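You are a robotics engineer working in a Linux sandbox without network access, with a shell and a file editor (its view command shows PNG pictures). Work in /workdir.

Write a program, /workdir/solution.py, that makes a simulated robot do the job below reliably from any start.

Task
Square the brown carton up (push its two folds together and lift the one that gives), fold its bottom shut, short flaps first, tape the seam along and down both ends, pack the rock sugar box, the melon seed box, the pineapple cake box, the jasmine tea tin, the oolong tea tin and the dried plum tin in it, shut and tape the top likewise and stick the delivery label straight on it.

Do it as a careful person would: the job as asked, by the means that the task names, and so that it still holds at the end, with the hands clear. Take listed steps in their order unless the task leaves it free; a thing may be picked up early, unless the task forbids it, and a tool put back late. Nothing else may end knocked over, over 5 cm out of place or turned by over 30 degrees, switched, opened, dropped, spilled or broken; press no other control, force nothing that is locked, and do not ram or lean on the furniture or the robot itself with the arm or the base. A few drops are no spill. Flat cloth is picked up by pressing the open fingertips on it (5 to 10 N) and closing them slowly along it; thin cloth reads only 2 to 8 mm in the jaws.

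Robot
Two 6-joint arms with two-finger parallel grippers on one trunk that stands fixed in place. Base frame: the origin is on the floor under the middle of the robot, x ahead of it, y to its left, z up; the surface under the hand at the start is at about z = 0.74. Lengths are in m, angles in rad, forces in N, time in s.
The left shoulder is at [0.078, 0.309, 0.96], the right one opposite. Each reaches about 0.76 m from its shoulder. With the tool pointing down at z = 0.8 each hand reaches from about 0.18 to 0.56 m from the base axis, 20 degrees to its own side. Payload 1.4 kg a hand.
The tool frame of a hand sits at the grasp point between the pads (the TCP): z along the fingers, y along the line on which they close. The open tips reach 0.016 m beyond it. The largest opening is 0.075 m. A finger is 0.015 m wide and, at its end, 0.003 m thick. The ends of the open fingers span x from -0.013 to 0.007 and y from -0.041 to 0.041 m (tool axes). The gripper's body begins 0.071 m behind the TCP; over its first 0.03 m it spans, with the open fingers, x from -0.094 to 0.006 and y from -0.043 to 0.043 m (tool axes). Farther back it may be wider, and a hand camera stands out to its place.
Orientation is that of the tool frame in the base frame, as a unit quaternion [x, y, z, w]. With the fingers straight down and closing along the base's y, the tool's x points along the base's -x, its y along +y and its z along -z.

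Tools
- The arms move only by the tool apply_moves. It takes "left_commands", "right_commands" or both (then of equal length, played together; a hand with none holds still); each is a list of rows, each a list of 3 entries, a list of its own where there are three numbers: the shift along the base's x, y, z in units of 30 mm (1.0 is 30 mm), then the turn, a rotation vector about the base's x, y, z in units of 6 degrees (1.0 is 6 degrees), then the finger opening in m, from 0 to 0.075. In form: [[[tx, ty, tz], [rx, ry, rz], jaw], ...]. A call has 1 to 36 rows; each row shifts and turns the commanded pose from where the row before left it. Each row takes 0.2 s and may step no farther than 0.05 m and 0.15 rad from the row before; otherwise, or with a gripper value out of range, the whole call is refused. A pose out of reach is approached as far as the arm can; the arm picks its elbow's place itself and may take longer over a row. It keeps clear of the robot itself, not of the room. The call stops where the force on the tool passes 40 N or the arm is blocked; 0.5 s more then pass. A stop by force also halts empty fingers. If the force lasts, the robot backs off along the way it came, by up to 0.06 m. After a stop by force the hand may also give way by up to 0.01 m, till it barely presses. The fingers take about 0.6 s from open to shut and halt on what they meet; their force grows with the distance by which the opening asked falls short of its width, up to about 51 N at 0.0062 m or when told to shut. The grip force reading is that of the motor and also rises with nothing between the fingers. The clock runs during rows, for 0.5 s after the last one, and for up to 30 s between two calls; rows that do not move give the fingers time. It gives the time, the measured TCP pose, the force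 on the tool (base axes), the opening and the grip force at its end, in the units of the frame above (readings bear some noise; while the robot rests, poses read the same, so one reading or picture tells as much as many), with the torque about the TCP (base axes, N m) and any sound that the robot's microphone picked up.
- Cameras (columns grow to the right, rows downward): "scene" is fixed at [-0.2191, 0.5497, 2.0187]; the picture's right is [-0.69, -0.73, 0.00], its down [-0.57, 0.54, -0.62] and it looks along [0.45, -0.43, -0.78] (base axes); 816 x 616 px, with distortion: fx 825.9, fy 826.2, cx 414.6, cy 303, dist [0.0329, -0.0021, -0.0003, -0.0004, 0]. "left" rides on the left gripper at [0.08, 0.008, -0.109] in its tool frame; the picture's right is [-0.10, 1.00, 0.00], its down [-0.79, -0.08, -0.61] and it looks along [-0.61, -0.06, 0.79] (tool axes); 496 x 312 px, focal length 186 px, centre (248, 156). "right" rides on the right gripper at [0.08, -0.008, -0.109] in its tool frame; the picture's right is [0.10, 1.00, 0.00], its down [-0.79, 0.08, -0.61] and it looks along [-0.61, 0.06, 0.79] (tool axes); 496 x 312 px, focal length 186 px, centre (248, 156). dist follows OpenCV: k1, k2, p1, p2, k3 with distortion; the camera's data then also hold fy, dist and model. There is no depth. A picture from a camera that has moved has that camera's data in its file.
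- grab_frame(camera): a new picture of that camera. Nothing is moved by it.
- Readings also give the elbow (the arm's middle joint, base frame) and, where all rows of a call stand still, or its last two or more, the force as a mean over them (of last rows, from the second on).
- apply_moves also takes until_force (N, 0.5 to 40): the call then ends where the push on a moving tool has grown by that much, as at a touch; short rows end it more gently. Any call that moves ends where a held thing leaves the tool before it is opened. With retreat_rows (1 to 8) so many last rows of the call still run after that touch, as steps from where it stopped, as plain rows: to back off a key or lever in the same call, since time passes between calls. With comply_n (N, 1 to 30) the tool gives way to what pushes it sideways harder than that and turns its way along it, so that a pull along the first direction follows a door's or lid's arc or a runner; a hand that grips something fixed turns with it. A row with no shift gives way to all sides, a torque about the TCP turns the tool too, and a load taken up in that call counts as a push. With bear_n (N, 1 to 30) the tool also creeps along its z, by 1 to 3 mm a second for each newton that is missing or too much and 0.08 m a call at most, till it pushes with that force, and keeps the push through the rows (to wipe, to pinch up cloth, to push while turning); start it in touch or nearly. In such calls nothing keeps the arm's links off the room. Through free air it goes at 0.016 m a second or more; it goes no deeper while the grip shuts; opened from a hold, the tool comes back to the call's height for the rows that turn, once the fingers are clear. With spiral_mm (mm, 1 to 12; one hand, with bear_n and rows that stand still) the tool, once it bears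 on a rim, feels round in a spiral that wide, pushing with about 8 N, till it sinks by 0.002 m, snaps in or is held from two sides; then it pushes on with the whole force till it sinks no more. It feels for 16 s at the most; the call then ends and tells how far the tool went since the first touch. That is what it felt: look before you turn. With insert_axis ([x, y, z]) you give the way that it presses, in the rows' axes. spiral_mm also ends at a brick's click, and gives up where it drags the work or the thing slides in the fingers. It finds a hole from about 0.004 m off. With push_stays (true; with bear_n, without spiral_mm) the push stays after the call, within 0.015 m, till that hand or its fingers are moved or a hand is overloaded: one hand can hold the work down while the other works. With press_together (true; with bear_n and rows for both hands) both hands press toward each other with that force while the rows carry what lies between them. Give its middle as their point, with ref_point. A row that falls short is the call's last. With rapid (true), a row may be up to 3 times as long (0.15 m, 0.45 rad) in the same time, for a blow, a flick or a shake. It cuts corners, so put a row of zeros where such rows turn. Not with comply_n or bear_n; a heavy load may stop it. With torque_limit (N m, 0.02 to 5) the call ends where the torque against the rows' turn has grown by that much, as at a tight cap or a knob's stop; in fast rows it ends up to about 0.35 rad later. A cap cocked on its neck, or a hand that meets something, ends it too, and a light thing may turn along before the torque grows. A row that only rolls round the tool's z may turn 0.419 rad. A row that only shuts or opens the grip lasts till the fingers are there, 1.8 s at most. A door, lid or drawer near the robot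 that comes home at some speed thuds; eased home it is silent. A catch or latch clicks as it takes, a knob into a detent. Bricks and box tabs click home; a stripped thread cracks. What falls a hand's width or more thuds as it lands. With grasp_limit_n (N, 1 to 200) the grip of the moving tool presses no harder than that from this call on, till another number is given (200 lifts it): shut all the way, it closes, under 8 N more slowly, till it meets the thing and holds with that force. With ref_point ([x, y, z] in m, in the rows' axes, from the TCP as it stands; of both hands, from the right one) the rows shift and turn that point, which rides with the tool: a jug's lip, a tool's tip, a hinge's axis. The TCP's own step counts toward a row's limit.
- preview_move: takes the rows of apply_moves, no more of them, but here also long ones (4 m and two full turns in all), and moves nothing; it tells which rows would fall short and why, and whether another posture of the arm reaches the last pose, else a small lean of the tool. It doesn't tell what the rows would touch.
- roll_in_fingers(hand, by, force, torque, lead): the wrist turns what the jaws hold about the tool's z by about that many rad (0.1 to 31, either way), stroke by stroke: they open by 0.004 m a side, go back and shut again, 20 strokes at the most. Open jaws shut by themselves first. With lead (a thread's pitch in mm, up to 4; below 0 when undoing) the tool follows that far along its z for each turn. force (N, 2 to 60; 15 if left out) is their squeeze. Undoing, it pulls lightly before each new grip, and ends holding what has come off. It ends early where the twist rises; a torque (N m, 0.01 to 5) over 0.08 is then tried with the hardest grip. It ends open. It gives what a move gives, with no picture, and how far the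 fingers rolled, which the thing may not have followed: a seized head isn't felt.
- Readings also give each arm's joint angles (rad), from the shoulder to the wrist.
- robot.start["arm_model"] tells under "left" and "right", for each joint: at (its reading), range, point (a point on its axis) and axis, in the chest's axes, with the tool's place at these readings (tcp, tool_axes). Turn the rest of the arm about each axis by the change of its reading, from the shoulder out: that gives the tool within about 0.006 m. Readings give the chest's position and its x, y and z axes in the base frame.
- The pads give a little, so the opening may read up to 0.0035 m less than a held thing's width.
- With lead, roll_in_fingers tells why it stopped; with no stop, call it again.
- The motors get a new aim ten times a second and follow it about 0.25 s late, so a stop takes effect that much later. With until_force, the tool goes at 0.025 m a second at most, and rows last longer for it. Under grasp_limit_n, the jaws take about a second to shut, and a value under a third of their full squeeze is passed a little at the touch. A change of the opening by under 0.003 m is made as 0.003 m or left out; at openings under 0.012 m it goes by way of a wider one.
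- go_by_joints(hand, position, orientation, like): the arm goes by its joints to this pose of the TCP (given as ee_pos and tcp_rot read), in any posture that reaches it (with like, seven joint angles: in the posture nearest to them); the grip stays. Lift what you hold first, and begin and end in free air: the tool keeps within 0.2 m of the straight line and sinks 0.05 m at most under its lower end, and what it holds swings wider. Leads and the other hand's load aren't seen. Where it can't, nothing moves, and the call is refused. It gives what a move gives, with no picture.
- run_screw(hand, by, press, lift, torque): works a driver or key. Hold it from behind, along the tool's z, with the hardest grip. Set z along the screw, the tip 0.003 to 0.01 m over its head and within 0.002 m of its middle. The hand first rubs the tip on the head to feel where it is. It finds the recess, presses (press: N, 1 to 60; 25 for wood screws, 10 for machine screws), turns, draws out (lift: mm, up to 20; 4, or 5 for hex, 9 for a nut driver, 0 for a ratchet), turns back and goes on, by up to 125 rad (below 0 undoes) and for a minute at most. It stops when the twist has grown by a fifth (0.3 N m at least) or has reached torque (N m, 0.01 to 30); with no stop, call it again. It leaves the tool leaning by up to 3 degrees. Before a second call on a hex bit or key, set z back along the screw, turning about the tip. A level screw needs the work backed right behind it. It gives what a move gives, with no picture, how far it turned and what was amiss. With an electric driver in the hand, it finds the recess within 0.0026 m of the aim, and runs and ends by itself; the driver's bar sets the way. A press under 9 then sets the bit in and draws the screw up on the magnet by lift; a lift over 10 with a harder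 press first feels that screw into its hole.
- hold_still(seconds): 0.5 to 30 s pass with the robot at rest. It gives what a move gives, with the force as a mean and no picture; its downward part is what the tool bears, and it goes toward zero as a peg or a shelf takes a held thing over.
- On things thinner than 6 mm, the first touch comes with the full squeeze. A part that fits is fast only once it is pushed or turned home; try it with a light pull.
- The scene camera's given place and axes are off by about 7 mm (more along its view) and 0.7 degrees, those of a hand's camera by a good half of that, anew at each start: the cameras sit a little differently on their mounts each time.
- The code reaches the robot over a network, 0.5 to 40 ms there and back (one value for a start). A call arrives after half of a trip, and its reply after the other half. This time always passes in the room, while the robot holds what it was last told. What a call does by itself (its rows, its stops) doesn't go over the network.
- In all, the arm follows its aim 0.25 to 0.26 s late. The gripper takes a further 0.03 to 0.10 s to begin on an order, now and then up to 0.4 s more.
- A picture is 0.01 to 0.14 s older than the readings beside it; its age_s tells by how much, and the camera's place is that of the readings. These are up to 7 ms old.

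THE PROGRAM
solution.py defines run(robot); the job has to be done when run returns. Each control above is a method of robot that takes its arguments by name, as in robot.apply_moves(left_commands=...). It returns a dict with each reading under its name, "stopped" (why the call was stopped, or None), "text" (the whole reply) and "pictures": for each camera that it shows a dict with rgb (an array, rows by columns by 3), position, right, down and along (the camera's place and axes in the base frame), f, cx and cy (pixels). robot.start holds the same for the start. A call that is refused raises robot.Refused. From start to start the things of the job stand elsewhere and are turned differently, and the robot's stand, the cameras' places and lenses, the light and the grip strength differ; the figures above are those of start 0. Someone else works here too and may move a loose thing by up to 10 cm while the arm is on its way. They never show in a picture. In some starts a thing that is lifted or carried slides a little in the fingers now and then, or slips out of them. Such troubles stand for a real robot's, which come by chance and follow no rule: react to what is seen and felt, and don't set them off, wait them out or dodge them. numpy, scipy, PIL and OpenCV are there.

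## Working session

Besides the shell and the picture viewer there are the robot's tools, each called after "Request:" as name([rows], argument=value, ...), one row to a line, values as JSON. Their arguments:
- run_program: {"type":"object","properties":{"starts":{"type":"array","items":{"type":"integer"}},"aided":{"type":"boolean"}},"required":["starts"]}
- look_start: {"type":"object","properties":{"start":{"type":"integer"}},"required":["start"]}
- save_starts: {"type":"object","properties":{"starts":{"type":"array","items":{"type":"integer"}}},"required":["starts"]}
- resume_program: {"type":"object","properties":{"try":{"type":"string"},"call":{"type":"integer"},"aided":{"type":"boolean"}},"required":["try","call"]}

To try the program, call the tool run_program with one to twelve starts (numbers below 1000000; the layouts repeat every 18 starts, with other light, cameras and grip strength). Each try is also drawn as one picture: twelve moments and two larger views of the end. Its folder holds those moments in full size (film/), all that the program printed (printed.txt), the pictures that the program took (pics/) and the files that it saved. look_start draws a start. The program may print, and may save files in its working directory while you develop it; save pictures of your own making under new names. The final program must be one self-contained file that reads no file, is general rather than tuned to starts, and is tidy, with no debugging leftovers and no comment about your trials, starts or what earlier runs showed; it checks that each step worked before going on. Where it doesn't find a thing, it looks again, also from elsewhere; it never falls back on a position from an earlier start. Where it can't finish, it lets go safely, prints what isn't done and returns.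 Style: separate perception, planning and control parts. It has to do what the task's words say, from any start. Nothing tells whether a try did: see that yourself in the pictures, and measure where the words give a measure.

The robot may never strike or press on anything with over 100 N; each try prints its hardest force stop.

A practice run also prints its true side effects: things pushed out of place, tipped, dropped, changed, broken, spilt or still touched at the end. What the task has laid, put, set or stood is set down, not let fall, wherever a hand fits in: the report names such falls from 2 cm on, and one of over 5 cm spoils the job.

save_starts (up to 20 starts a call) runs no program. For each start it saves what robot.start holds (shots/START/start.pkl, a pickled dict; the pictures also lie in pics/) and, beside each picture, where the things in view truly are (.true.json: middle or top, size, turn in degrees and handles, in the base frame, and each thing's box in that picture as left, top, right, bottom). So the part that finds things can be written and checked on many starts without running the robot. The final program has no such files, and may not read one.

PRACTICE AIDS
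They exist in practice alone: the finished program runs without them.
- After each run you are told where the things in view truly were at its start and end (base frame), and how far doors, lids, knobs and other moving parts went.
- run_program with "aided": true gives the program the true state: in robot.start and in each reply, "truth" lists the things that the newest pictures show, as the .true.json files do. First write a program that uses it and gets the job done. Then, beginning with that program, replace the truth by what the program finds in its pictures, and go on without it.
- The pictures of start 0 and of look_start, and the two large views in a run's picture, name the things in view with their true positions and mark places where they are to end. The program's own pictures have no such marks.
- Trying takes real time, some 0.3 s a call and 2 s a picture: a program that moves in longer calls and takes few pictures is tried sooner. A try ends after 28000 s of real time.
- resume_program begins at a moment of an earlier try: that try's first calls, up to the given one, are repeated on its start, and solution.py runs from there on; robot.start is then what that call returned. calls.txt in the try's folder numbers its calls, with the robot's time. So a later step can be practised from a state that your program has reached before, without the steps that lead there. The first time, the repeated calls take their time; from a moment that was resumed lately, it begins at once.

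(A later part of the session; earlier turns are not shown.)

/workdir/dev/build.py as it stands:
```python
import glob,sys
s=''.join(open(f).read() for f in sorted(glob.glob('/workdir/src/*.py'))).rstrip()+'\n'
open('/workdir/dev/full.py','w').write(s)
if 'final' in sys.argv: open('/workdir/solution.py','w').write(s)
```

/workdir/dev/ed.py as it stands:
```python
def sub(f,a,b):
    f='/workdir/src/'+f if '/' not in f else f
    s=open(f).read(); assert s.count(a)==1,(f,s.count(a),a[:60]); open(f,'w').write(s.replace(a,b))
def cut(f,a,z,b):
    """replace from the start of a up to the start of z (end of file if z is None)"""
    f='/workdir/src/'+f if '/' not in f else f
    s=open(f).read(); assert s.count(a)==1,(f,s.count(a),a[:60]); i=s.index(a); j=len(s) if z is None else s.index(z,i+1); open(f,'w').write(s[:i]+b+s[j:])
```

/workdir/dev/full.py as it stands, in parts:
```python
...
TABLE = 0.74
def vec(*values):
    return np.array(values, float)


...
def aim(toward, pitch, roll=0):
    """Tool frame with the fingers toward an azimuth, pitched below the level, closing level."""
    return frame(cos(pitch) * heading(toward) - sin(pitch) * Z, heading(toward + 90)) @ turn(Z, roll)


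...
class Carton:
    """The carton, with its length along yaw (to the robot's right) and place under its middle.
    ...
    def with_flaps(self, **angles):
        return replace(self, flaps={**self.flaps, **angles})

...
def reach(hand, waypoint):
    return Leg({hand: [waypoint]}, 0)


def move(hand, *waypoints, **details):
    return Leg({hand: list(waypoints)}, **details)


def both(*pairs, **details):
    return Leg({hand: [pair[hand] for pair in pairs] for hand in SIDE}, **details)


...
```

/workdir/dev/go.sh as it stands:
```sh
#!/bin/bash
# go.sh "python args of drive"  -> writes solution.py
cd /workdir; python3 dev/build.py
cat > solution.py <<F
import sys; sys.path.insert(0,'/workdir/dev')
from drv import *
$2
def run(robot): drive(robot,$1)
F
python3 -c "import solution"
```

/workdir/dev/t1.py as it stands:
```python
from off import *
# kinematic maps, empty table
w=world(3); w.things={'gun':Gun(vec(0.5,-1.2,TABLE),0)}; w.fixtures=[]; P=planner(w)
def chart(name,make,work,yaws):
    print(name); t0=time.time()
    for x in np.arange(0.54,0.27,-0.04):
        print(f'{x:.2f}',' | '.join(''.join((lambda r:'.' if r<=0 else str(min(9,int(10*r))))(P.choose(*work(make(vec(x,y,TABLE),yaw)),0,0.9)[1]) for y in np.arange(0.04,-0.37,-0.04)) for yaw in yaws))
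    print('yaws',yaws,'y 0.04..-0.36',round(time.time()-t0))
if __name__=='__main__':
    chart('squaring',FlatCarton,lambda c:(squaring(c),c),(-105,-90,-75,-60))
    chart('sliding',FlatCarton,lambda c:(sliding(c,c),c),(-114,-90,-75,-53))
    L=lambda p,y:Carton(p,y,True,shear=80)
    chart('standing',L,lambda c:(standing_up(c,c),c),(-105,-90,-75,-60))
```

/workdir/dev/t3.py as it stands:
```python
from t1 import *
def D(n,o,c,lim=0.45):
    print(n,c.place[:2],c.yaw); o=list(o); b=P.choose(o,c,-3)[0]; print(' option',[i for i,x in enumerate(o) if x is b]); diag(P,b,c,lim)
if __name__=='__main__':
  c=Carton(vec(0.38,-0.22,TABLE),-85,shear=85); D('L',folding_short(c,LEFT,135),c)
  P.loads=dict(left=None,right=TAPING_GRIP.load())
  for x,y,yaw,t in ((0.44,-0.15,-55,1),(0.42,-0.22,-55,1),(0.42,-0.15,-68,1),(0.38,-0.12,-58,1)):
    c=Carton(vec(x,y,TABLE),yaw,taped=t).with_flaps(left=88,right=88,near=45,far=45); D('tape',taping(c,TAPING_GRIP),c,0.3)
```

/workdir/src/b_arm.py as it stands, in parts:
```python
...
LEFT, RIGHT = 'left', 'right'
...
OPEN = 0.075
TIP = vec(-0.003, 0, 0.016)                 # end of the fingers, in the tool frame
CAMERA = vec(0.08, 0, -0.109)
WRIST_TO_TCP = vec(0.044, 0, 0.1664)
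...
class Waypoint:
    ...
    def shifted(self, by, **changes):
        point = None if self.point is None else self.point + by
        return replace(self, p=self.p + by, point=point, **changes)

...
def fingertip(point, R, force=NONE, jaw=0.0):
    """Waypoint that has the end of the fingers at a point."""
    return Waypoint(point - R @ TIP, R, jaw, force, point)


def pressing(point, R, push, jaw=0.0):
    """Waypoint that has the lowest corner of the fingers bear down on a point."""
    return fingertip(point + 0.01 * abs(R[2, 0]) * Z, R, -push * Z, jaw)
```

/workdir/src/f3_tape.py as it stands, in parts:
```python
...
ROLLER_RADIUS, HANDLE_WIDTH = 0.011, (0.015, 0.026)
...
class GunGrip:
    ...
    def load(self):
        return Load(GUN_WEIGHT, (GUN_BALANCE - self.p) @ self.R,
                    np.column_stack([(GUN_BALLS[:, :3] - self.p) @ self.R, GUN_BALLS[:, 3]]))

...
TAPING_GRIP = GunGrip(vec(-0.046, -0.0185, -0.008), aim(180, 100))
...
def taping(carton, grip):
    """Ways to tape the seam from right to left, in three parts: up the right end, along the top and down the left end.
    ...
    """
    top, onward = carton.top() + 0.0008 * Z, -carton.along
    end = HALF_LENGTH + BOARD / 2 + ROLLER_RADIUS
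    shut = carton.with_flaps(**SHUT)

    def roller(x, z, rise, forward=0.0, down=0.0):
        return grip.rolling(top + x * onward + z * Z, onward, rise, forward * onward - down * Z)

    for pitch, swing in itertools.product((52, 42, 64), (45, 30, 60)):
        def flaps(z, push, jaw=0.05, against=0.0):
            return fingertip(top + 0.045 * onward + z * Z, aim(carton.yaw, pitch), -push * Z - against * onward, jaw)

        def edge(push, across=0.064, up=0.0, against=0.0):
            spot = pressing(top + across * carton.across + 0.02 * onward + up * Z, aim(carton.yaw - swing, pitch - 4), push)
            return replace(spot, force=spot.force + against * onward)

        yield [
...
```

Request:
resume_program(try="070_start0", call=162, aided=true)

```text
start 0: the program ran to its end; ended at 451 s after 7 calls; force stops 0; side effects: tea carton back bottom is still touched; tea carton front bottom is still touched; tp gun is still touched; picture: runs/071_start0/film.png
truly, at the start (base frame, m): brown carton middle [0.411, -0.158, 0.742], turned -86.0 degrees; rock sugar box middle [0.603, 0.145, 0.758], turned 8.0 degrees; brown carton inside top [0.366, -0.162, 0.818], turned -86.0 degrees; melon seed box middle [0.45, 0.15, 0.759], turned 157.0 degrees; pineapple cake box middle [0.66, -0.007, 0.755], turned -118.0 degrees; jasmine tea tin middle [0.34, 0.171, 0.76], turned -101.0 degrees; oolong tea tin middle [0.47, 0.046, 0.76], turned 104.0 degrees; dried plum tin middle [0.544, 0.015, 0.757], turned -81.0 degrees; delivery label middle [0.629, -0.14, 0.815], turned -90.0 degrees; brown carton front bottom flap middle [0.322, -0.165, 0.742], turned to 0.0 degrees (shut 90.0, open 0.0); brown carton left bottom flap middle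 [0.324, -0.13, 0.748], turned to 0.0 degrees (shut 90.0, open 0.0); brown carton back bottom flap middle [0.333, -0.314, 0.751], turned to 0.0 degrees (shut 90.0, open 0.0); brown carton left wall middle [0.408, -0.123, 0.748], turned to 2.0 degrees (shut 90.0, open 0.0); brown carton back wall middle [0.422, -0.308, 0.751], turned to 178.0 degrees (shut 90.0, open 0.0); brown carton front top flap middle [0.5, -0.152, 0.742], turned to 0.0 degrees (shut 90.0, open 0.0); brown carton left top flap middle [0.493, -0.117, 0.748], turned to 0.0 degrees (shut 90.0, open 0.0)
truly, at the end (base frame, m): brown carton middle [0.361, -0.216, 0.866], turned -53.0 degrees; rock sugar box middle [0.603, 0.145, 0.758], turned 8.0 degrees; melon seed box middle [0.45, 0.15, 0.759], turned 157.0 degrees; pineapple cake box middle [0.66, -0.007, 0.755], turned -118.0 degrees; jasmine tea tin middle [0.34, 0.171, 0.76], turned -101.0 degrees; oolong tea tin middle [0.47, 0.046, 0.76], turned 104.0 degrees; dried plum tin middle [0.544, 0.015, 0.757], turned -81.0 degrees; delivery label middle [0.629, -0.14, 0.815], turned -90.0 degrees; brown carton left bottom flap middle [0.378, -0.114, 0.913], turned to 90.0 degrees (shut 90.0, open 0.0); brown carton front bottom flap middle [0.39, -0.194, 0.928], turned to 72.9 degrees (shut 90.0, open 0.0); brown carton back bottom flap middle [0.457, -0.149, 0.927], turned to 75.8 degrees (shut 90.0, open 0.0); red tape gun middle [0.546, -0.334, 0.978], turned 137.0 degrees; brown carton left wall middle [0.356, -0.083, 0.866], turned to 87.9 degrees (shut 90.0, open 0.0); brown carton back wall middle [0.487, -0.127, 0.866], turned to 92.1 degrees (shut 90.0, open 0.0); brown carton left top flap middle [0.356, -0.083, 0.782], turned to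 0.0 degrees (shut 90.0, open 0.0); brown carton front top flap middle [0.362, -0.216, 0.778], turned to 0.8 degrees (shut 90.0, open 0.0)
truly, parts that move: brown carton front bottom flap turns from 90 (shut) to 0 (open) degrees: 0 at the start, 0 to 90.3 on the way, 72.9 at the end; brown carton left bottom flap turns from 90 (shut) to 0 (open) degrees: 0 at the start, 0 to 90.1 on the way, 90 at the end; brown carton back bottom flap turns from 90 (shut) to 0 (open) degrees: 0 at the start, 0 to 90 on the way, 75.8 at the end; brown carton left wall turns from 90 (shut) to 0 (open) degrees: 2 at the start, 2 to 87.9 on the way, 87.9 at the end; brown carton back wall turns from 90 (shut) to 0 (open) degrees: 178 at the start, 92.1 to 178 on the way, 92.1 at the end; brown carton front top flap turns from 90 (shut) to 0 (open) degrees: 0 at the start, 0 to 1.9 on the way, 0.8 at the end; brown carton left top flap turns from 90 (shut) to 0 (open) degrees: 0 at the start, 0 to 0 on the way, 0 at the end; brown carton right bottom flap turns from 90 (shut) to 0 (open) degrees: 88.6 at the start, 88.6 to 90 on the way, 89.3 at the end
   3 [ 361 -216  866] y-53 t90 sh88 B 90 90 90 90 T 0 -0 2 1 l e[ 1  0 -3] F[  0  -1 -12]
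-42.0
-0.056 0 12 roller [126.  -1. -59.] [-0.1 -0.2 -0.2] left [ 1.  0. -2.] [ -0.3   0.1 -11.1] carton [0. 0. 0.] gun [2. 2. 3.] [1. 2. 2.] []
TROUBLE stopped in row 4 (left hand): the arm was blocked (hand on something outside) | _play:1985 < follow:2013 call 169
```

```bash
cd /workdir; dev/go.sh "[exp],'070_start0/take_gun',verbose=1" "
def exp(w,a):
    c=w.things['carton']; g=w.gun_grip
    legs,_=w.planner().choose(taping(c,g),c); w.perform(legs[:2])
    top,o=c.top()+0.0008*Z,-c.along; end=HALF_LENGTH+BOARD/2+ROLLER_RADIUS; c0=np.array(a.robot.T['brown carton']['centre'])
    L=fingertip(top+0.118*o-0.03*Z,aim(c.yaw,35))
    w.perform([reach(LEFT,L.shifted(0.03*o+0.02*Z)),move(LEFT,L)])
    def st(z,f):
        a.sounds=[]; a.follow(0.1,4,right=[g.rolling(top-end*o+z*Z,o,100,f*o)],left=[replace(L,force=-max(0,f-0.3)*o)])
        p,R=g.gun_pose(*a.pose(RIGHT)); r=(p+R@GUN_ROLLER-top)@c.axes(); t=a.robot.T['red tape gun']
        print(z,f,'roller',(r*1e3).round(),(a.force(RIGHT)@c.axes()).round(1),'left',((a.tip(LEFT)-L.point)@c.axes()*1e3).round(),(a.force(LEFT)@c.axes()).round(1),'carton',((a.robot.T['brown carton']['centre']-c0)@c.axes()*1e3).round(),a.sounds[-1:])
        return a.sounds
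    st(-0.056,0)
    for f in (2,3,3.5,4,4.5,5,6,7):
        if st(-0.056,f) or st(-0.026,f): break
    for z in (-0.05,-0.04,-0.03,-0.02,-0.01,0): st(z,f)
    a.picture('scene')
"
```

```text
(no output)
```

Request:
resume_program(try="070_start0", call=162, aided=true)

```text
start 0: the program ran to its end; ended at 475 s after 29 calls; force stops 0; side effects: tea carton left is still touched; tp gun is still touched; picture: runs/072_start0/film.png
truly, at the start (base frame, m): brown carton middle [0.411, -0.158, 0.742], turned -86.0 degrees; rock sugar box middle [0.603, 0.145, 0.758], turned 8.0 degrees; brown carton inside top [0.366, -0.162, 0.818], turned -86.0 degrees; melon seed box middle [0.45, 0.15, 0.759], turned 157.0 degrees; pineapple cake box middle [0.66, -0.007, 0.755], turned -118.0 degrees; jasmine tea tin middle [0.34, 0.171, 0.76], turned -101.0 degrees; oolong tea tin middle [0.47, 0.046, 0.76], turned 104.0 degrees; dried plum tin middle [0.544, 0.015, 0.757], turned -81.0 degrees; delivery label middle [0.629, -0.14, 0.815], turned -90.0 degrees; brown carton front bottom flap middle [0.322, -0.165, 0.742], turned to 0.0 degrees (shut 90.0, open 0.0); brown carton left bottom flap middle [0.324, -0.13, 0.748], turned to 0.0 degrees (shut 90.0, open 0.0); brown carton back bottom flap middle [0.333, -0.314, 0.751], turned to 0.0 degrees (shut 90.0, open 0.0); brown carton left wall middle [0.408, -0.123, 0.748], turned to 2.0 degrees (shut 90.0, open 0.0); brown carton back wall middle [0.422, -0.308, 0.751], turned to 178.0 degrees (shut 90.0, open 0.0); brown carton front top flap middle [0.5, -0.152, 0.742], turned to 0.0 degrees (shut 90.0, open 0.0); brown carton left top flap middle [0.493, -0.117, 0.748], turned to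 0.0 degrees (shut 90.0, open 0.0)
truly, at the end (base frame, m): brown carton middle [0.356, -0.228, 0.877], turned -50.0 degrees; rock sugar box middle [0.603, 0.145, 0.758], turned 8.0 degrees; brown carton inside top [0.411, -0.174, 0.921], turned -50.0 degrees; melon seed box middle [0.45, 0.15, 0.759], turned 157.0 degrees; pineapple cake box middle [0.66, -0.007, 0.755], turned -118.0 degrees; jasmine tea tin middle [0.34, 0.171, 0.76], turned -101.0 degrees; oolong tea tin middle [0.47, 0.046, 0.76], turned 104.0 degrees; dried plum tin middle [0.544, 0.015, 0.757], turned -81.0 degrees; delivery label middle [0.629, -0.14, 0.815], turned -90.0 degrees; brown carton left wall middle [0.344, -0.096, 0.865], turned to 87.4 degrees (shut 90.0, open 0.0); brown carton left bottom flap middle [0.365, -0.122, 0.916], turned to 90.0 degrees (shut 90.0, open 0.0); red tape gun middle [0.547, -0.329, 1.047], turned 130.0 degrees; brown carton left top flap middle [0.35, -0.103, 0.781], turned to 0.0 degrees (shut 90.0, open 0.0); brown carton back bottom flap middle [0.45, -0.145, 0.953], turned to 49.3 degrees (shut 90.0, open 0.0); brown carton front bottom flap middle [0.37, -0.205, 0.956], turned to 41.0 degrees (shut 90.0, open 0.0); brown carton back wall middle [0.477, -0.133, 0.877], turned to 92.6 degrees (shut 90.0, open 0.0)
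truly, parts that move: brown carton front bottom flap turns from 90 (shut) to 0 (open) degrees: 0 at the start, 0 to 41 on the way, 41 at the end; brown carton left bottom flap turns from 90 (shut) to 0 (open) degrees: 0 at the start, 0 to 90.1 on the way, 90 at the end; brown carton back bottom flap turns from 90 (shut) to 0 (open) degrees: 0 at the start, 0 to 49.5 on the way, 49.3 at the end; brown carton left wall turns from 90 (shut) to 0 (open) degrees: 2 at the start, 2 to 87.9 on the way, 87.4 at the end; brown carton back wall turns from 90 (shut) to 0 (open) degrees: 178 at the start, 92.1 to 178 on the way, 92.6 at the end; brown carton front top flap turns from 90 (shut) to 0 (open) degrees: 0 at the start, 0 to 0 on the way, 0 at the end; brown carton left top flap turns from 90 (shut) to 0 (open) degrees: 0 at the start, 0 to 0 on the way, 0 at the end; brown carton right bottom flap turns from 90 (shut) to 0 (open) degrees: 88.6 at the start, 88.5 to 88.7 on the way, 88.7 at the end
126.  -0. -59.] [-0.7 -0.3 -0.4] left [-0.  2. -0.] [ 0.8  0.1 -0.1] carton [0. 0. 0.] []
-0.056 2 roller [122.  -1. -59.] [-1.9 -0.2 -0.4] left [3. 2. 0.] [ 2.2  0.2 -0.6] carton [ 0. -1.  0.] []
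-0.026 2 roller [121.  -2. -33.] [-1.3 -0.1  0.7] left [3. 2. 0.] [ 2.5 -0.4 -0.1] carton [ 2. -3.  0.] []
-0.056 3 roller [121.  -2. -53.] [-3.4  0.2 -1.1] left [3. 2. 0.] [ 2.8 -0.4 -0.7] carton [ 2. -3.  0.] []
-0.026 3 roller [121.  -1. -31.] [-3.  -0.7  0.7] left [3. 2. 0.] [ 2.4 -0.2 -0.5] carton [ 2. -3.  0.] []
-0.056 3.5 roller [120.  -1. -53.] [-2.7  0.8 -0.9] left [3. 1. 1.] [ 3.4 -0.2  0.3] carton [ 2. -3.  0.] []
-0.026 3.5 roller [121.  -2. -30.] [-2.6 -0.1  0.2] left [3. 2. 1.] [ 2.5 -0.9 -0.3] carton [ 2. -3.  0.] []
-0.056 4 roller [121.  -0. -53.] [-2.8  0.2 -0.4] left [4. 1. 2.] [3.3 0.8 1. ] carton [ 2. -3.  0.] []
-0.026 4 roller [120.  -2. -31.] [-3.9  0.5  1. ] left [4. 1. 2.] [ 3.6 -0.   0.4] carton [ 3. -3.  0.] []
-0.056 4.5 roller [120.  -1. -53.] [-3.2  0.3  0.5] left [3. 1. 1.] [ 5.2 -1.   0.3] carton [ 3. -3.  0.] []
-0.026 4.5 roller [119.  -1. -32.] [-2.5  0.3  0.4] left [3. 1. 1.] [4.9 0.4 0.9] carton [ 3. -5.  0.] []
-0.056 5 roller [120.  -1. -52.] [-4.  -0.4 -1. ] left [4. 2. 1.] [ 4.3 -0.4  0. ] carton [ 2. -4.  1.] []
-0.026 5 roller [120.  -3. -33.] [-4.4 -0.1  0.6] left [4. 2. 2.] [ 4.9 -0.8 -0.6] carton [ 3. -5.  0.] []
-0.056 6 roller [119.  -2. -53.] [-4.2  0.2  1. ] left [4. 2. 2.] [5.9 0.  0.5] carton [ 2. -4.  0.] []
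-0.026 6 roller [118.  -4. -33.] [-4.9  0.9  1.1] left [4. 1. 2.] [5.2 0.4 0.3] carton [ 2. -5.  0.] []
-0.056 7 roller [118.  -1. -52.] [-6.4 -0.3 -1.2] left [4. 2. 1.] [ 6.4 -0.2  0.3] carton [ 2. -5.  1.] []
-0.026 7 roller [118.  -3. -32.] [-6.6 -0.9  1. ] left [4. 2. 2.] [ 7.8 -0.   0.2] carton [ 3. -7.  0.] []
-0.05 7 roller [118.  -3. -45.] [-6.5  0.4 -1.2] left [4. 2. 1.] [ 7.   0.1 -0.1] carton [ 3. -7.  0.] []
-0.04 7 roller [117.  -2. -42.] [-5.2 -0.2 -0.1] left [4. 2. 1.] [ 6.2 -0.1 -0.4] carton [ 3. -7.  0.] []
-0.03 7 roller [117.  -3. -35.] [-7.1  0.2  0.6] left [4. 2. 1.] [6.8 0.  0. ] carton [ 3. -9.  0.] []
-0.02 7 roller [117.  -3. -26.] [-6.  -0.7  0.3] left [4. 2. 1.] [ 6.9 -0.2  1.1] carton [ 4. -8.  4.] []
-0.01 7 roller [117.  -3. -17.] [-6.7 -0.2  0.1] left [4. 2. 1.] [6.1 0.1 0.9] carton [ 5. -9.  6.] []
0 7 roller [116.  -3.  -6.] [-4.4  0.3 -0.2] left [4. 2. 1.] [ 6.7 -0.9  0.1] carton [ 6. -9. 11.] []
exp call 191 cpu 1 [ 356 -228  877] y-50 t90 sh87 B 90 89 41 49 T 0 -0 2 -0
```

```bash
cd /workdir; dev/go.sh "[exp],'070_start0/take_gun',verbose=1" "
def exp(w,a):
    c=w.things['carton']; g=w.gun_grip
    legs,_=w.planner().choose(taping(c,g),c); w.perform(legs[:4]); L=legs[3].chains[LEFT][-1]
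    top,o=c.top()+0.0008*Z,-c.along; end=HALF_LENGTH+BOARD/2+ROLLER_RADIUS; c0=np.array(a.robot.T['brown carton']['centre'])
    def rep(*x):
        p,R=g.gun_pose(*a.pose(RIGHT)); r=(p+R@GUN_ROLLER-top)@c.axes()
        print(*x,'r',(r*1e3).round(),(a.force(RIGHT)@c.axes()).round(1),'l',((a.tip(LEFT)-top)@c.axes()*1e3).round(),(a.force(LEFT)@c.axes()).round(1),'c',((a.robot.T['brown carton']['centre']-c0)@c.axes()*1e3).round(),tstate(w)[15:42],a.sounds[-1:]); a.sounds=[]
    def st(z,f,N=13,ag=1.4):
        a.follow(0.1,4,right=[g.rolling(top-end*o+z*Z,o,100,f*o)],left=[replace(L,force=-N*Z-ag*o)]); rep(z,f)
    st(-0.048,0); st(-0.048,3); st(-0.048,3.7); st(-0.048,4.4)
    for z in (-0.032,-0.016,0): st(z,4.4)
    st(0.002,1)
    for i,leg in enumerate(legs):
        if i>4:
            if leg.sound and i>9:
                for k in range(len(leg.chains[RIGHT])): a.follow(0.1,4,left=[replace(leg.chains[LEFT][k],force=-13*Z+1.4*o)],right=[replace(leg.chains[RIGHT][k],force=-min(4.5,norm(leg.chains[RIGHT][k].force))*o)]); rep(i,k)
            else: w.perform([replace(leg,sound=None)]); rep(i)
    w.put_gun_down(); w.park(); w.inspect()
"
```

```text
(no output)
```

Request:
resume_program(try="070_start0", call=162, aided=true)

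```text
start 0: the program ran to its end; ended at 532 s after 44 calls; force stops 0; side effects: none; picture: runs/073_start0/film.png
truly, at the start (base frame, m): brown carton middle [0.411, -0.158, 0.742], turned -86.0 degrees; rock sugar box middle [0.603, 0.145, 0.758], turned 8.0 degrees; brown carton inside top [0.366, -0.162, 0.818], turned -86.0 degrees; melon seed box middle [0.45, 0.15, 0.759], turned 157.0 degrees; pineapple cake box middle [0.66, -0.007, 0.755], turned -118.0 degrees; jasmine tea tin middle [0.34, 0.171, 0.76], turned -101.0 degrees; oolong tea tin middle [0.47, 0.046, 0.76], turned 104.0 degrees; dried plum tin middle [0.544, 0.015, 0.757], turned -81.0 degrees; delivery label middle [0.629, -0.14, 0.815], turned -90.0 degrees; brown carton front bottom flap middle [0.322, -0.165, 0.742], turned to 0.0 degrees (shut 90.0, open 0.0); brown carton left bottom flap middle [0.324, -0.13, 0.748], turned to 0.0 degrees (shut 90.0, open 0.0); brown carton back bottom flap middle [0.333, -0.314, 0.751], turned to 0.0 degrees (shut 90.0, open 0.0); brown carton left wall middle [0.408, -0.123, 0.748], turned to 2.0 degrees (shut 90.0, open 0.0); brown carton back wall middle [0.422, -0.308, 0.751], turned to 178.0 degrees (shut 90.0, open 0.0); brown carton front top flap middle [0.5, -0.152, 0.742], turned to 0.0 degrees (shut 90.0, open 0.0); brown carton left top flap middle [0.493, -0.117, 0.748], turned to 0.0 degrees (shut 90.0, open 0.0)
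truly, at the end (base frame, m): brown carton middle [0.368, -0.223, 0.866], turned -51.0 degrees; rock sugar box middle [0.603, 0.145, 0.758], turned 8.0 degrees; brown carton inside top [0.427, -0.174, 0.911], turned -51.0 degrees; melon seed box middle [0.45, 0.15, 0.759], turned 157.0 degrees; pineapple cake box middle [0.66, -0.007, 0.755], turned -118.0 degrees; oolong tea tin middle [0.47, 0.046, 0.76], turned 104.0 degrees; dried plum tin middle [0.544, 0.015, 0.757], turned -81.0 degrees; delivery label middle [0.629, -0.14, 0.815], turned -90.0 degrees; brown carton front bottom flap middle [0.398, -0.198, 0.917], turned to 90.2 degrees (shut 90.0, open 0.0); brown carton right bottom flap middle [0.477, -0.232, 0.913], turned to 90.0 degrees (shut 90.0, open 0.0); brown carton right wall middle [0.5, -0.263, 0.866], turned to 87.8 degrees (shut 90.0, open 0.0); brown carton left bottom flap middle [0.382, -0.12, 0.913], turned to 90.1 degrees (shut 90.0, open 0.0); brown carton back bottom flap middle [0.461, -0.154, 0.917], turned to 90.3 degrees (shut 90.0, open 0.0); brown carton front top flap middle [0.368, -0.222, 0.778], turned to 0.3 degrees (shut 90.0, open 0.0); red tape gun middle [0.427, -0.597, 0.769], turned 17.0 degrees; brown carton left wall middle [0.359, -0.089, 0.866], turned to 87.8 degrees (shut 90.0, open 0.0)
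truly, parts that move: brown carton front bottom flap turns from 90 (shut) to 0 (open) degrees: 0 at the start, 0 to 90.3 on the way, 90.2 at the end; brown carton left bottom flap turns from 90 (shut) to 0 (open) degrees: 0 at the start, 0 to 90.2 on the way, 90.1 at the end; brown carton back bottom flap turns from 90 (shut) to 0 (open) degrees: 0 at the start, 0 to 90.3 on the way, 90.3 at the end; brown carton left wall turns from 90 (shut) to 0 (open) degrees: 2 at the start, 2 to 87.9 on the way, 87.8 at the end; brown carton back wall turns from 90 (shut) to 0 (open) degrees: 178 at the start, 92.1 to 178 on the way, 92.2 at the end; brown carton front top flap turns from 90 (shut) to 0 (open) degrees: 0 at the start, 0 to 0.3 on the way, 0.3 at the end; brown carton left top flap turns from 90 (shut) to 0 (open) degrees: 0 at the start, 0 to 0 on the way, 0 at the end; brown carton right bottom flap turns from 90 (shut) to 0 (open) degrees: 88.6 at the start, 88.6 to 90 on the way, 90 at the end
 [  0.7   0.9 -11.8] c [0. 0. 0.] ] y-53 t90 sh88 B 90 90 90  ['heard: rip']
-0.016 4.4 r [121.  -3. -22.] [-4.   0.2  0.6] l [-42.  -1.   0.] [  0.3   0.2 -11.3] c [0. 0. 0.] ] y-53 t90 sh88 B 90 90 90  ['heard: rip']
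0 4.4 r [120.  -4.  -6.] [-2.7 -0.4 -0.5] l [-42.  -1.   0.] [  1.3   1.1 -11.2] c [-0.  1.  0.] ] y-52 t90 sh88 B 90 90 90  []
0.002 1 r [117.  -3.   2.] [-0.8  0.3 -1.5] l [-42.  -2.   0.] [  0.1   0.1 -12.1] c [-0.  1.  0.] ] y-52 t90 sh88 B 90 90 90  []
5 r [48. -4.  5.] [-1.1 -0.8 -6.5] l [-42.  -1.   0.] [ -0.6  -0.4 -10.4] c [-0.  1.  0.] ] y-52 t90 sh88 B 90 90 90  ['heard: rip, rip']
6 r [48. -4.  5.] [-1.   0.2 -6.5] l [-71.   2.  47.] [0.2 0.2 1.2] c [-0.  1.  0.] ] y-52 t90 sh88 B 90 90 90  []
7 r [48. -4.  5.] [-1.6  0.  -6.3] l [-20.  66.   3.] [-1.9 -0.7 -7. ] c [-0.  1.  0.] ] y-52 t90 sh88 B 90 90 90  []
8 r [-104.   -3.    5.] [-0.6  1.5 -6. ] l [-19.  65.   2.] [-1.   0.2 -7. ] c [-0.  1.  0.] ] y-52 t90 sh88 B 90 90 90  ['heard: rip, rip, rip, rip']
9 r [-133.   -4.   -9.] [ 1.1 -0.1 -1.4] l [-20.  69.   3.] [ 0.  -0.3 -6.8] c [-0.  1.  0.] ] y-52 t90 sh88 B 90 90 90  []
10 r [-134.   -3.   -9.] [-0.8  0.3 -0.1] l [-20.  37.   0.] [ -1.1  -0.1 -12. ] c [-0.  1.  0.] ] y-52 t90 sh88 B 90 90 90  []
11 0 r [-119.   -5.  -10.] [ 2.9 -0.5 -0.4] l [-25.  35.  -0.] [ -0.1  -0.2 -12.8] c [-0.  1.  0.] ] y-52 t90 sh88 B 90 90 90  []
11 1 r [-119.   -5.  -10.] [ 2.8 -0.6  0.6] l [-25.  35.  -0.] [  0.5  -0.  -13. ] c [-0.  1.  0.] ] y-52 t90 sh88 B 90 90 90  ['heard: rip']
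11 2 r [-118.   -4.  -26.] [ 3.7 -1.3 -1. ] l [-25.  35.  -0.] [ -0.7  -0.4 -13. ] c [-0.  1.  0.] ] y-52 t90 sh88 B 90 90 90  []
11 3 r [-118.   -4.  -46.] [ 4.5 -1.  -1.4] l [-25.  35.  -0.] [ -0.   -0.4 -13. ] c [-0.  1.  0.] ] y-52 t90 sh88 B 90 90 90  ['heard: rip']
11 4 r [-119.   -4.  -59.] [ 5.7  0.5 -0.3] l [-25.  35.  -0.] [ -0.1  -0.8 -12.4] c [-0.  1.  0.] ] y-52 t90 sh88 B 90 90 90  []
12 r [-115.    1.  -56.] [ 6.1  0.  -1.9] l [-25.  35.  -0.] [ -0.1   0.1 -13.2] c [10.  3.  0.] ] y-51 t90 sh88 B 90 90 90  ['heard: snap']
13 r [-146.   -3.  -57.] [-1.6  1.1 -0.3] l [-21.  37.   1.] [ -1.6  -0.4 -13. ] c [10.  1.  0.] ] y-51 t90 sh88 B 90 90 90  []
14 r [-146.   -3.  -58.] [-0.4  0.8  0.4] l [-17.  60.  47.] [1.9 0.4 1.2] c [10.  1.  0.] ] y-51 t90 sh88 B 90 90 90  []
   saw [ 367 -223  866] y-50 sh89 85 90 85 85 | true [ 368 -223  866] y-51 t90 sh88 B 90 90 90 90 T 0 -0 0 2
exp call 206 cpu 3 [ 368 -223  866] y-51 t90 sh88 B 90 90 90 90 T 0 -0 0 2
```

```bash
cd /workdir; head -7 runs/073_start0/printed.txt | cut -c1-170; python3 - <<'E'
import cv2,glob,numpy as np
f=sorted(glob.glob('/workdir/runs/073_start0/pics/*.png'))[-2:]; print(f)
ims=[cv2.imread(x) for x in f]
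r=[i for i in ims if i.shape[0]==312][0][::-1,::-1]; s=[i for i in ims if i.shape[0]!=312][0][180:440,280:560]
cv2.imwrite('/workdir/v/a.png',np.hstack([cv2.resize(r,(827,520),interpolation=cv2.INTER_CUBIC),cv2.resize(s,(560,520),interpolation=cv2.INTER_CUBIC)]))
E
```

```text
   3 [ 361 -216  866] y-53 t90 sh88 B 90 90 90 90 T 0 -0 2 1 l e[-1 -3 -3] F[  0  -1 -11]
-0.048 0 r [129.   0. -51.] [-1.7 -0.3 -0.8] l [-42.  -1.  -0.] [  0.1  -0.1 -12.1] c [0. 0. 0.] ] y-53 t90 sh88 B 90 90 90  []
-0.048 3 r [122.  -1. -51.] [-4.1 -0.7 -0.2] l [-42.  -1.   0.] [  0.    0.2 -11.9] c [0. 0. 0.] ] y-53 t90 sh88 B 90 90 90  []
-0.048 3.7 r [121.  -2. -51.] [-2.3  0.2  0.5] l [-42.  -1.   0.] [ -0.   -0.4 -11.6] c [0. 0. 0.] ] y-53 t90 sh88 B 90 90 90  []
-0.048 4.4 r [121.  -3. -51.] [-4.7 -0.5  0.4] l [-42.  -1.   0.] [  0.9  -0.1 -12. ] c [0. 0. 0.] ] y-53 t90 sh88 B 90 90 90  ['heard: rip']
-0.032 4.4 r [121.  -3. -39.] [-6.3 -0.2  0.8] l [-42.  -1.   0.] [  0.7   0.9 -11.8] c [0. 0. 0.] ] y-53 t90 sh88 B 90 90 90  ['heard: rip']
-0.016 4.4 r [121.  -3. -22.] [-4.   0.2  0.6] l [-42.  -1.   0.] [  0.3   0.2 -11.3] c [0. 0. 0.] ] y-53 t90 sh88 B 90 90 90  ['heard: rip']
['/workdir/runs/073_start0/pics/248_right.png', '/workdir/runs/073_start0/pics/249_scene.png']
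```

View /workdir/v/a.png

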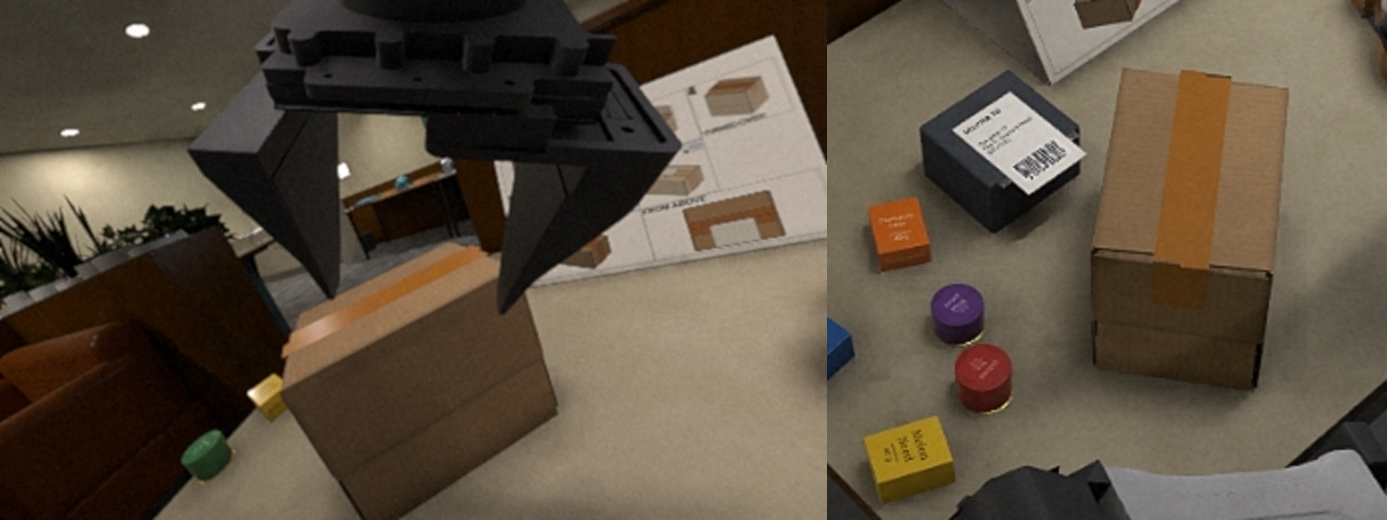

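```bash
cd /workdir
dev/go.sh "[exp],'073_start0/exp',verbose=0" "
def exp(w,a):
    c=w.things['carton']; C=lambda:np.array(a.robot.T['brown carton']['centre']); c0=C(); first=1; s=1
    for pitch,roll,jaw in ((42,0,.05),(50,0,.05),(58,0,.05),(66,0,.05),(42,0,0),(42,45,0),(42,90,0),(25,90,0),(42,90,.02),(42,-45,0),(42,40,0.02)):
        p=c.top()-0.06*c.along+0.045*c.across*(jaw<.03)+(C()-c0); R=aim(c.yaw,pitch,roll)
        low=min((R@vec(x,y*(jaw/2+.003),0))[2] for x in(-.01,.01) for y in(-1,1)); L=fingertip(p-low*Z,R,jaw=jaw)
        if a.arm[LEFT].aims(L)[1]<0.02: print(pitch,'out'); continue
        if first: w.travel(LEFT,L.shifted(0.03*Z)); first=0
        a.go(LEFT,L.shifted(0.025*Z),L,replace(L,force=-8*Z),rows=3); t0,c1=a.tip(LEFT),C()
        a.go(LEFT,L.shifted(s*0.012*c.along,force=-8*Z+s*4*c.along),rows=5)
        print(pitch,roll,jaw,'dir',s,'tip',((a.tip(LEFT)-t0)@c.axes()*1e3).round(),'carton',((C()-c1)@c.axes()*1e3).round(),(a.force(LEFT)@c.axes()).round(1))
        if (C()-c0)@c.along*s>0.005: s=-s
        a.go(LEFT,a.here(LEFT),a.here(LEFT).shifted(0.025*Z),rows=3)
"
```

```text
(no output)
```

Request:
resume_program(try="073_start0", call=206, aided=true)

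```text
start 0: the program ran to its end; ended at 554 s after 10 calls; force stops 0; side effects: none; picture: runs/074_start0/film.png
truly, at the start (base frame, m): brown carton middle [0.411, -0.158, 0.742], turned -86.0 degrees; rock sugar box middle [0.603, 0.145, 0.758], turned 8.0 degrees; brown carton inside top [0.366, -0.162, 0.818], turned -86.0 degrees; melon seed box middle [0.45, 0.15, 0.759], turned 157.0 degrees; pineapple cake box middle [0.66, -0.007, 0.755], turned -118.0 degrees; jasmine tea tin middle [0.34, 0.171, 0.76], turned -101.0 degrees; oolong tea tin middle [0.47, 0.046, 0.76], turned 104.0 degrees; dried plum tin middle [0.544, 0.015, 0.757], turned -81.0 degrees; delivery label middle [0.629, -0.14, 0.815], turned -90.0 degrees; brown carton front bottom flap middle [0.322, -0.165, 0.742], turned to 0.0 degrees (shut 90.0, open 0.0); brown carton left bottom flap middle [0.324, -0.13, 0.748], turned to 0.0 degrees (shut 90.0, open 0.0); brown carton back bottom flap middle [0.333, -0.314, 0.751], turned to 0.0 degrees (shut 90.0, open 0.0); brown carton left wall middle [0.408, -0.123, 0.748], turned to 2.0 degrees (shut 90.0, open 0.0); brown carton back wall middle [0.422, -0.308, 0.751], turned to 178.0 degrees (shut 90.0, open 0.0); brown carton front top flap middle [0.5, -0.152, 0.742], turned to 0.0 degrees (shut 90.0, open 0.0); brown carton left top flap middle [0.493, -0.117, 0.748], turned to 0.0 degrees (shut 90.0, open 0.0)
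truly, at the end (base frame, m): brown carton middle [0.375, -0.233, 0.866], turned -51.0 degrees; rock sugar box middle [0.603, 0.145, 0.758], turned 8.0 degrees; melon seed box middle [0.45, 0.15, 0.759], turned 157.0 degrees; pineapple cake box middle [0.66, -0.007, 0.755], turned -118.0 degrees; jasmine tea tin middle [0.34, 0.171, 0.76], turned -101.0 degrees; oolong tea tin middle [0.47, 0.046, 0.76], turned 104.0 degrees; dried plum tin middle [0.544, 0.015, 0.757], turned -81.0 degrees; delivery label middle [0.629, -0.14, 0.815], turned -90.0 degrees; brown carton left bottom flap middle [0.388, -0.13, 0.913], turned to 90.0 degrees (shut 90.0, open 0.0); brown carton left wall middle [0.365, -0.1, 0.866], turned to 87.8 degrees (shut 90.0, open 0.0); brown carton front bottom flap middle [0.405, -0.209, 0.917], turned to 90.2 degrees (shut 90.0, open 0.0); brown carton back bottom flap middle [0.468, -0.164, 0.917], turned to 90.2 degrees (shut 90.0, open 0.0); brown carton back wall middle [0.497, -0.14, 0.866], turned to 92.2 degrees (shut 90.0, open 0.0); brown carton right bottom flap middle [0.484, -0.243, 0.913], turned to 89.9 degrees (shut 90.0, open 0.0); brown carton left top flap middle [0.365, -0.1, 0.782], turned to 0.0 degrees (shut 90.0, open 0.0); brown carton front top flap middle [0.375, -0.233, 0.778], turned to 0.6 degrees (shut 90.0, open 0.0)
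truly, parts that move: brown carton front bottom flap turns from 90 (shut) to 0 (open) degrees: 0 at the start, 0 to 90.3 on the way, 90.2 at the end; brown carton left bottom flap turns from 90 (shut) to 0 (open) degrees: 0 at the start, 0 to 90.2 on the way, 90 at the end; brown carton back bottom flap turns from 90 (shut) to 0 (open) degrees: 0 at the start, 0 to 90.3 on the way, 90.2 at the end; brown carton left wall turns from 90 (shut) to 0 (open) degrees: 2 at the start, 2 to 87.9 on the way, 87.8 at the end; brown carton back wall turns from 90 (shut) to 0 (open) degrees: 178 at the start, 92.1 to 178 on the way, 92.2 at the end; brown carton front top flap turns from 90 (shut) to 0 (open) degrees: 0 at the start, 0 to 0.6 on the way, 0.6 at the end; brown carton left top flap turns from 90 (shut) to 0 (open) degrees: 0 at the start, 0 to 0 on the way, 0 at the end; brown carton right bottom flap turns from 90 (shut) to 0 (open) degrees: 88.6 at the start, 88.6 to 90 on the way, 89.9 at the end
42 0 0.05 dir 1 tip [22. -2.  0.] carton [0. 0. 0.] [ 1.6  0.2 -5. ]
50 0 0.05 dir 1 tip [17. -1.  0.] carton [16. -1.  0.] [ 4.4 -0.2 -5.4]
58 0 0.05 dir -1 tip [-17.  -1.   1.] carton [-11.   0.   9.] [ -3.7  -0.7 -10. ]
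TROUBLE a pose is out of reach of the left arm | _command_for:1990 < follow:2005 < go:2016 call 216
```

```bash
cd /workdir
cat > /tmp/e.py <<'E'
import sys; sys.path.insert(0,'/workdir/dev')
from ed import *
cut('f3_tape.py',"    for pitch, swing in itertools.product((52, 42, 64)",None,'''    for steady, swing in itertools.product((GRIPPING_PITCH, 40), (45, 30, 60)):
        def flaps(z, push, jaw=0.05, against=0.0):
            pitch = GRIPPING_PITCH - np.interp(z, [0.02, 0.09], [0, 18])
            return fingertip(top + 0.05 * onward + z * Z, aim(carton.yaw, pitch), -push * Z - against * onward, jaw)

        def edge(push, up=0.0):
            return pressing(top + 0.064 * carton.across + 0.02 * onward + up * Z, aim(carton.yaw - swing, 42), push)

        def brace(push, up=0.0, against=0.0):
            spot = pressing(top + 0.035 * carton.across + 0.045 * onward + up * Z, aim(carton.yaw - swing, steady - 200 * up), push)
            return replace(spot, force=spot.force + against * onward)

        firm = steady == GRIPPING_PITCH
        yield [
            reach(RIGHT, roller(-end - 0.035, 0.03, 100)), move(RIGHT, roller(-end - 0.02, -0.05, 100), exact=True),
            reach(LEFT, flaps(0.09, 0, OPEN)),
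            move(LEFT, flaps(0.047, 0, OPEN), flaps(0.035, 3, 0.065, 0.4), flaps(0.02, 8, 0.05, 1), flaps(0.005, 12),
                 rows=4, slack=0.015, after=shut),
            both(*({LEFT: flaps(0.005, 12, 0.05, max(0, push - 2.5)), RIGHT: roller(-end, z, 100, push)} for z, push in (
                (-0.05, 0), (-0.05, 6), (-0.05, 6), (-0.032, 6), (-0.014, 6), (0.003, 6), (0.003, 1))), rows=4, sound='rip'),
            move(RIGHT, roller(-end, 0.026, 95), roller(-0.1, 0.023, 90), roller(-0.1, ROLLER_RADIUS, 85, 0, 7),
                 *(roller(x, ROLLER_RADIUS, 80, 1, 7) for x in (-0.075, -0.05)), rows=4, sound='rip'),
            move(LEFT, flaps(0.007, 0), flaps(0.05, 0).shifted(0.03 * onward), rows=3),
            move(LEFT, edge(0, 0.04), edge(0), edge(7), rows=4),
            move(RIGHT, *(roller(x, ROLLER_RADIUS, 75, 1, 7) for x in (-0.025, 0, 0.025, 0.05, 0.075)),
                 roller(0.1, ROLLER_RADIUS, 60, 1, 7), rows=4, sound='rip'),
            move(RIGHT, roller(0.108, 0.014, 45, 0, 1), roller(end + 0.013, 0.014, 35), roller(end + 0.013, -0.01, 30), rows=4),
            move(LEFT, edge(0), edge(0, 0.02), brace(0, 0.02), brace(0), brace(12), rows=3),
            both(*({LEFT: brace(12, 0, (1 + 1.5 * firm) * push / 5), RIGHT: roller(end, z, 30, -push * (1 + 0.25 * firm))}
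                   for z, push in ((-0.01, 2), (-0.01, 4.6), (-0.028, 4.6), (-0.046, 4.6), (-0.062, 4.6))), rows=4, sound='rip'),
            move(RIGHT, *(roller(end, -0.062, rise, -4) for rise in (38, 44, 50, 56, 62)), rows=4),
            both({LEFT: brace(12), RIGHT: roller(end + 0.025, -0.055, 52)}, rows=4),
            move(LEFT, brace(0), brace(0, 0.04).shifted(0.025 * carton.across), rows=3)]


''')
sub('b_arm.py',"CAMERA = vec(0.08","GRIPPING_PITCH = 54                         # from here on the fingers press with their rubber ends\nCAMERA = vec(0.08")
E
python3 /tmp/e.py; python3 dev/build.py; cat > /tmp/a.py <<'E'
import sys; sys.path.insert(0,'/workdir/dev')
from t3 import *
P.loads=dict(left=None,right=TAPING_GRIP.load())
for t in (0,1):
  mk=lambda p,y:Carton(p,y,taped=t).with_flaps(left=88,right=88,near=45,far=45)
  chart('tape firm',mk,lambda c:(list(taping(c,TAPING_GRIP))[:3],c),(-64,-56,-48,-40))
c=mk(vec(0.44,-0.16,TABLE),-52); D('tape',list(taping(c,TAPING_GRIP))[:3],c,0.5)
E
python3 /tmp/a.py
```

```text
tape firm
0.54 ........... | ........... | ........... | ...........
0.50 ........... | ........... | ........... | ...31......
0.46 ........... | ........... | ........... | ..25331....
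0.42 ........... | ........... | ....333.... | ..22652....
0.38 ........... | .....33.... | .......1... | ......1....
0.34 ........... | ........... | ........... | ...........
0.30 ........... | ........... | ........... | ...........
yaws (-64, -56, -48, -40) y 0.04..-0.36 17
tape firm
0.54 ........... | ........... | ........... | ..320......
0.50 ........... | ........... | ....1...... | .3321......
0.46 ........... | ........... | ..0333..... | ...........
0.42 ........... | ........... | ........... | ...........
0.38 ........... | ........... | ........... | ...........
0.34 ........... | ........... | ........... | ...........
0.30 ........... | ........... | ........... | ...........
yaws (-64, -56, -48, -40) y 0.04..-0.36 19
tape [ 0.44 -0.16] -52
 option [0]
 leg 11 rightc 0.27 #4 block 17 [0.   0.   0.45] ball 34/55
 leg 12 rightc 0.31 #4 other arm ((37), (25))
 leg 13 leftc 0.31 #0 other arm ((25), (37))
```

```bash
cd /workdir; cat > /tmp/e.py <<'E'
import sys; sys.path.insert(0,'/workdir/dev')
from ed import *
sub('f3_tape.py',"roller(end + 0.013, 0.014, 35), roller(end + 0.013, -0.01, 30)","roller(end + 0.013, 0.014, 40), roller(end + 0.013, -0.01, 38)")
sub('f3_tape.py',"roller(end, z, 30,","roller(end, z, 38,")
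sub('f3_tape.py',"(38, 44, 50, 56, 62)","(44, 50, 56, 62)")
sub('f3_tape.py',"(45, 30, 60)","(50, 35, 65)")
E
python3 /tmp/e.py; python3 dev/build.py; cat > /tmp/a.py <<'E'
import sys; sys.path.insert(0,'/workdir/dev')
from t3 import *
P.loads=dict(left=None,right=TAPING_GRIP.load())
for t,x,y,yaw in ((0,.42,-.2,-56),(0,.42,-.12,-60),(0,.46,-.16,-52),(1,.42,-.16,-52),(1,.44,-.2,-48),(1,.44,-.12,-58)):
  c=Carton(vec(x,y,TABLE),yaw,taped=t).with_flaps(left=88,right=88,near=45,far=45); D('tape%d'%t,list(taping(c,TAPING_GRIP))[:3],c,0.35)
E
python3 /tmp/a.py
```

```text
tape0 [ 0.42 -0.2 ] -56
 option [1]
 leg 7 leftq 0.25 #0 q [ 40.  54.  33.  56.  55. -39.] aim [ 40.  54.  33.  56.  55. -39.]
 leg 9 rightc -0.12 #1 other arm ((41), (43))
 leg 10 leftc -0.57 #3 other arm ((43), (41))
 leg 11 leftc -0.57 #0 other arm ((43), (41))
 leg 11 rightc -0.12 #0 other arm ((41), (43))
 leg 12 rightc -0.07 #3 other arm ((37), (28))
 leg 13 leftc -0.07 #0 other arm ((28), (37))
tape0 [ 0.42 -0.12] -60
 option [1]
 leg 9 rightc -1.27 #1 other arm ((41), (43))
 leg 10 leftc 0.10 #0 other arm ((43), (41))
 leg 12 rightc -0.07 #3 other arm ((37), (28))
 leg 13 leftc -0.07 #0 other arm ((28), (37))
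tape0 [ 0.46 -0.16] -52
 option [1]
 leg 7 leftq 0.31 #0 q [ 35.  53.  35.  56.  54. -41.] aim [ 35.  53.  35.  56.  54. -41.]
 leg 9 rightc -0.45 #1 other arm ((41), (43))
 leg 10 leftc -0.57 #3 other arm ((43), (41))
 leg 11 leftc -0.57 #0 other arm ((43), (41))
 leg 11 rightc -0.13 #0 other arm ((41), (43))
 leg 12 rightc -0.07 #3 other arm ((37), (28))
 leg 13 leftc -0.07 #0 other arm ((28), (37))
tape1 [ 0.42 -0.16] -52
 option [0]
tape1 [ 0.44 -0.2 ] -48
 option [0]
 leg 7 leftq 0.34 #0 q [ 38.  61.  36.  52.  50. -49.] aim [ 38.  61.  36.  52.  50. -49.]
tape1 [ 0.44 -0.12] -58
 option [1]
 leg 12 rightc -0.07 #3 other arm ((37), (28))
 leg 13 leftc -0.07 #0 other arm ((28), (37))
```

```bash
cd /workdir; cat > /tmp/e.py <<'E'
import sys; sys.path.insert(0,'/workdir/dev')
from ed import *
sub('f3_tape.py',"roller(end + 0.013, 0.014, 40), roller(end + 0.013, -0.01, 38)","roller(end + 0.013, 0.014, low), roller(end + 0.013, -0.01, low)")
sub('f3_tape.py',"roller(0.108, 0.014, 45, 0, 1)","roller(0.108, 0.014, 43, 0, 1)")
sub('f3_tape.py',"roller(end, z, 38,","roller(end, z, low,")
sub('f3_tape.py',"for steady, swing in itertools.product((GRIPPING_PITCH, 40), (50, 35, 65)):","for steady, swing, low in itertools.product((GRIPPING_PITCH, 40), (50, 35), (30, 38)):")
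sub('f3_tape.py',"(44, 50, 56, 62)","(44, 50, 55, 60)")
sub('f3_tape.py',"0.035 * carton.across + 0.045 * onward","0.038 * carton.across + 0.03 * onward")
E
python3 /tmp/e.py; python3 dev/build.py; cat > /tmp/a.py <<'E'
import sys; sys.path.insert(0,'/workdir/dev')
from t3 import *
P.loads=dict(left=None,right=TAPING_GRIP.load())
for t in (0,1):
  mk=lambda p,y:Carton(p,y,taped=t).with_flaps(left=88,right=88,near=45,far=45)
  chart('tape firm',mk,lambda c:(list(taping(c,TAPING_GRIP))[:4],c),(-62,-54,-46,-38,-30))
E
python3 /tmp/a.py
```

```text
tape firm
0.54 ........... | ........... | ........... | ........... | ...........
0.50 ........... | ........... | ........... | .221....... | ...........
0.46 ........... | ........... | ..1333..... | .388731.... | 1221.......
0.42 ........... | ....13..... | ..04873.... | .388741.... | 558631.....
0.38 ........... | ....3431... | ....1230... | .....00.... | ....20.....
0.34 .....120... | ........... | ........... | ........... | ...........
0.30 ........... | ........... | ........... | ........... | ...........
yaws (-62, -54, -46, -38, -30) y 0.04..-0.36 28
tape firm
0.54 ........... | ........... | ..33....... | .00........ | ...........
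0.50 ........... | ...01...... | .33332..... | 338852..... | .010.......
0.46 ........... | ..0333..... | .335853.... | 048852..... | 44431......
0.42 ....333.... | ...3373.... | ..22222.... | .00000..... | 00000......
0.38 ....0000... | ........... | ........... | ........... | ...........
0.34 ........... | ........... | ........... | ........... | ...........
0.30 ........... | ........... | ........... | ........... | ...........
yaws (-62, -54, -46, -38, -30) y 0.04..-0.36 29
```

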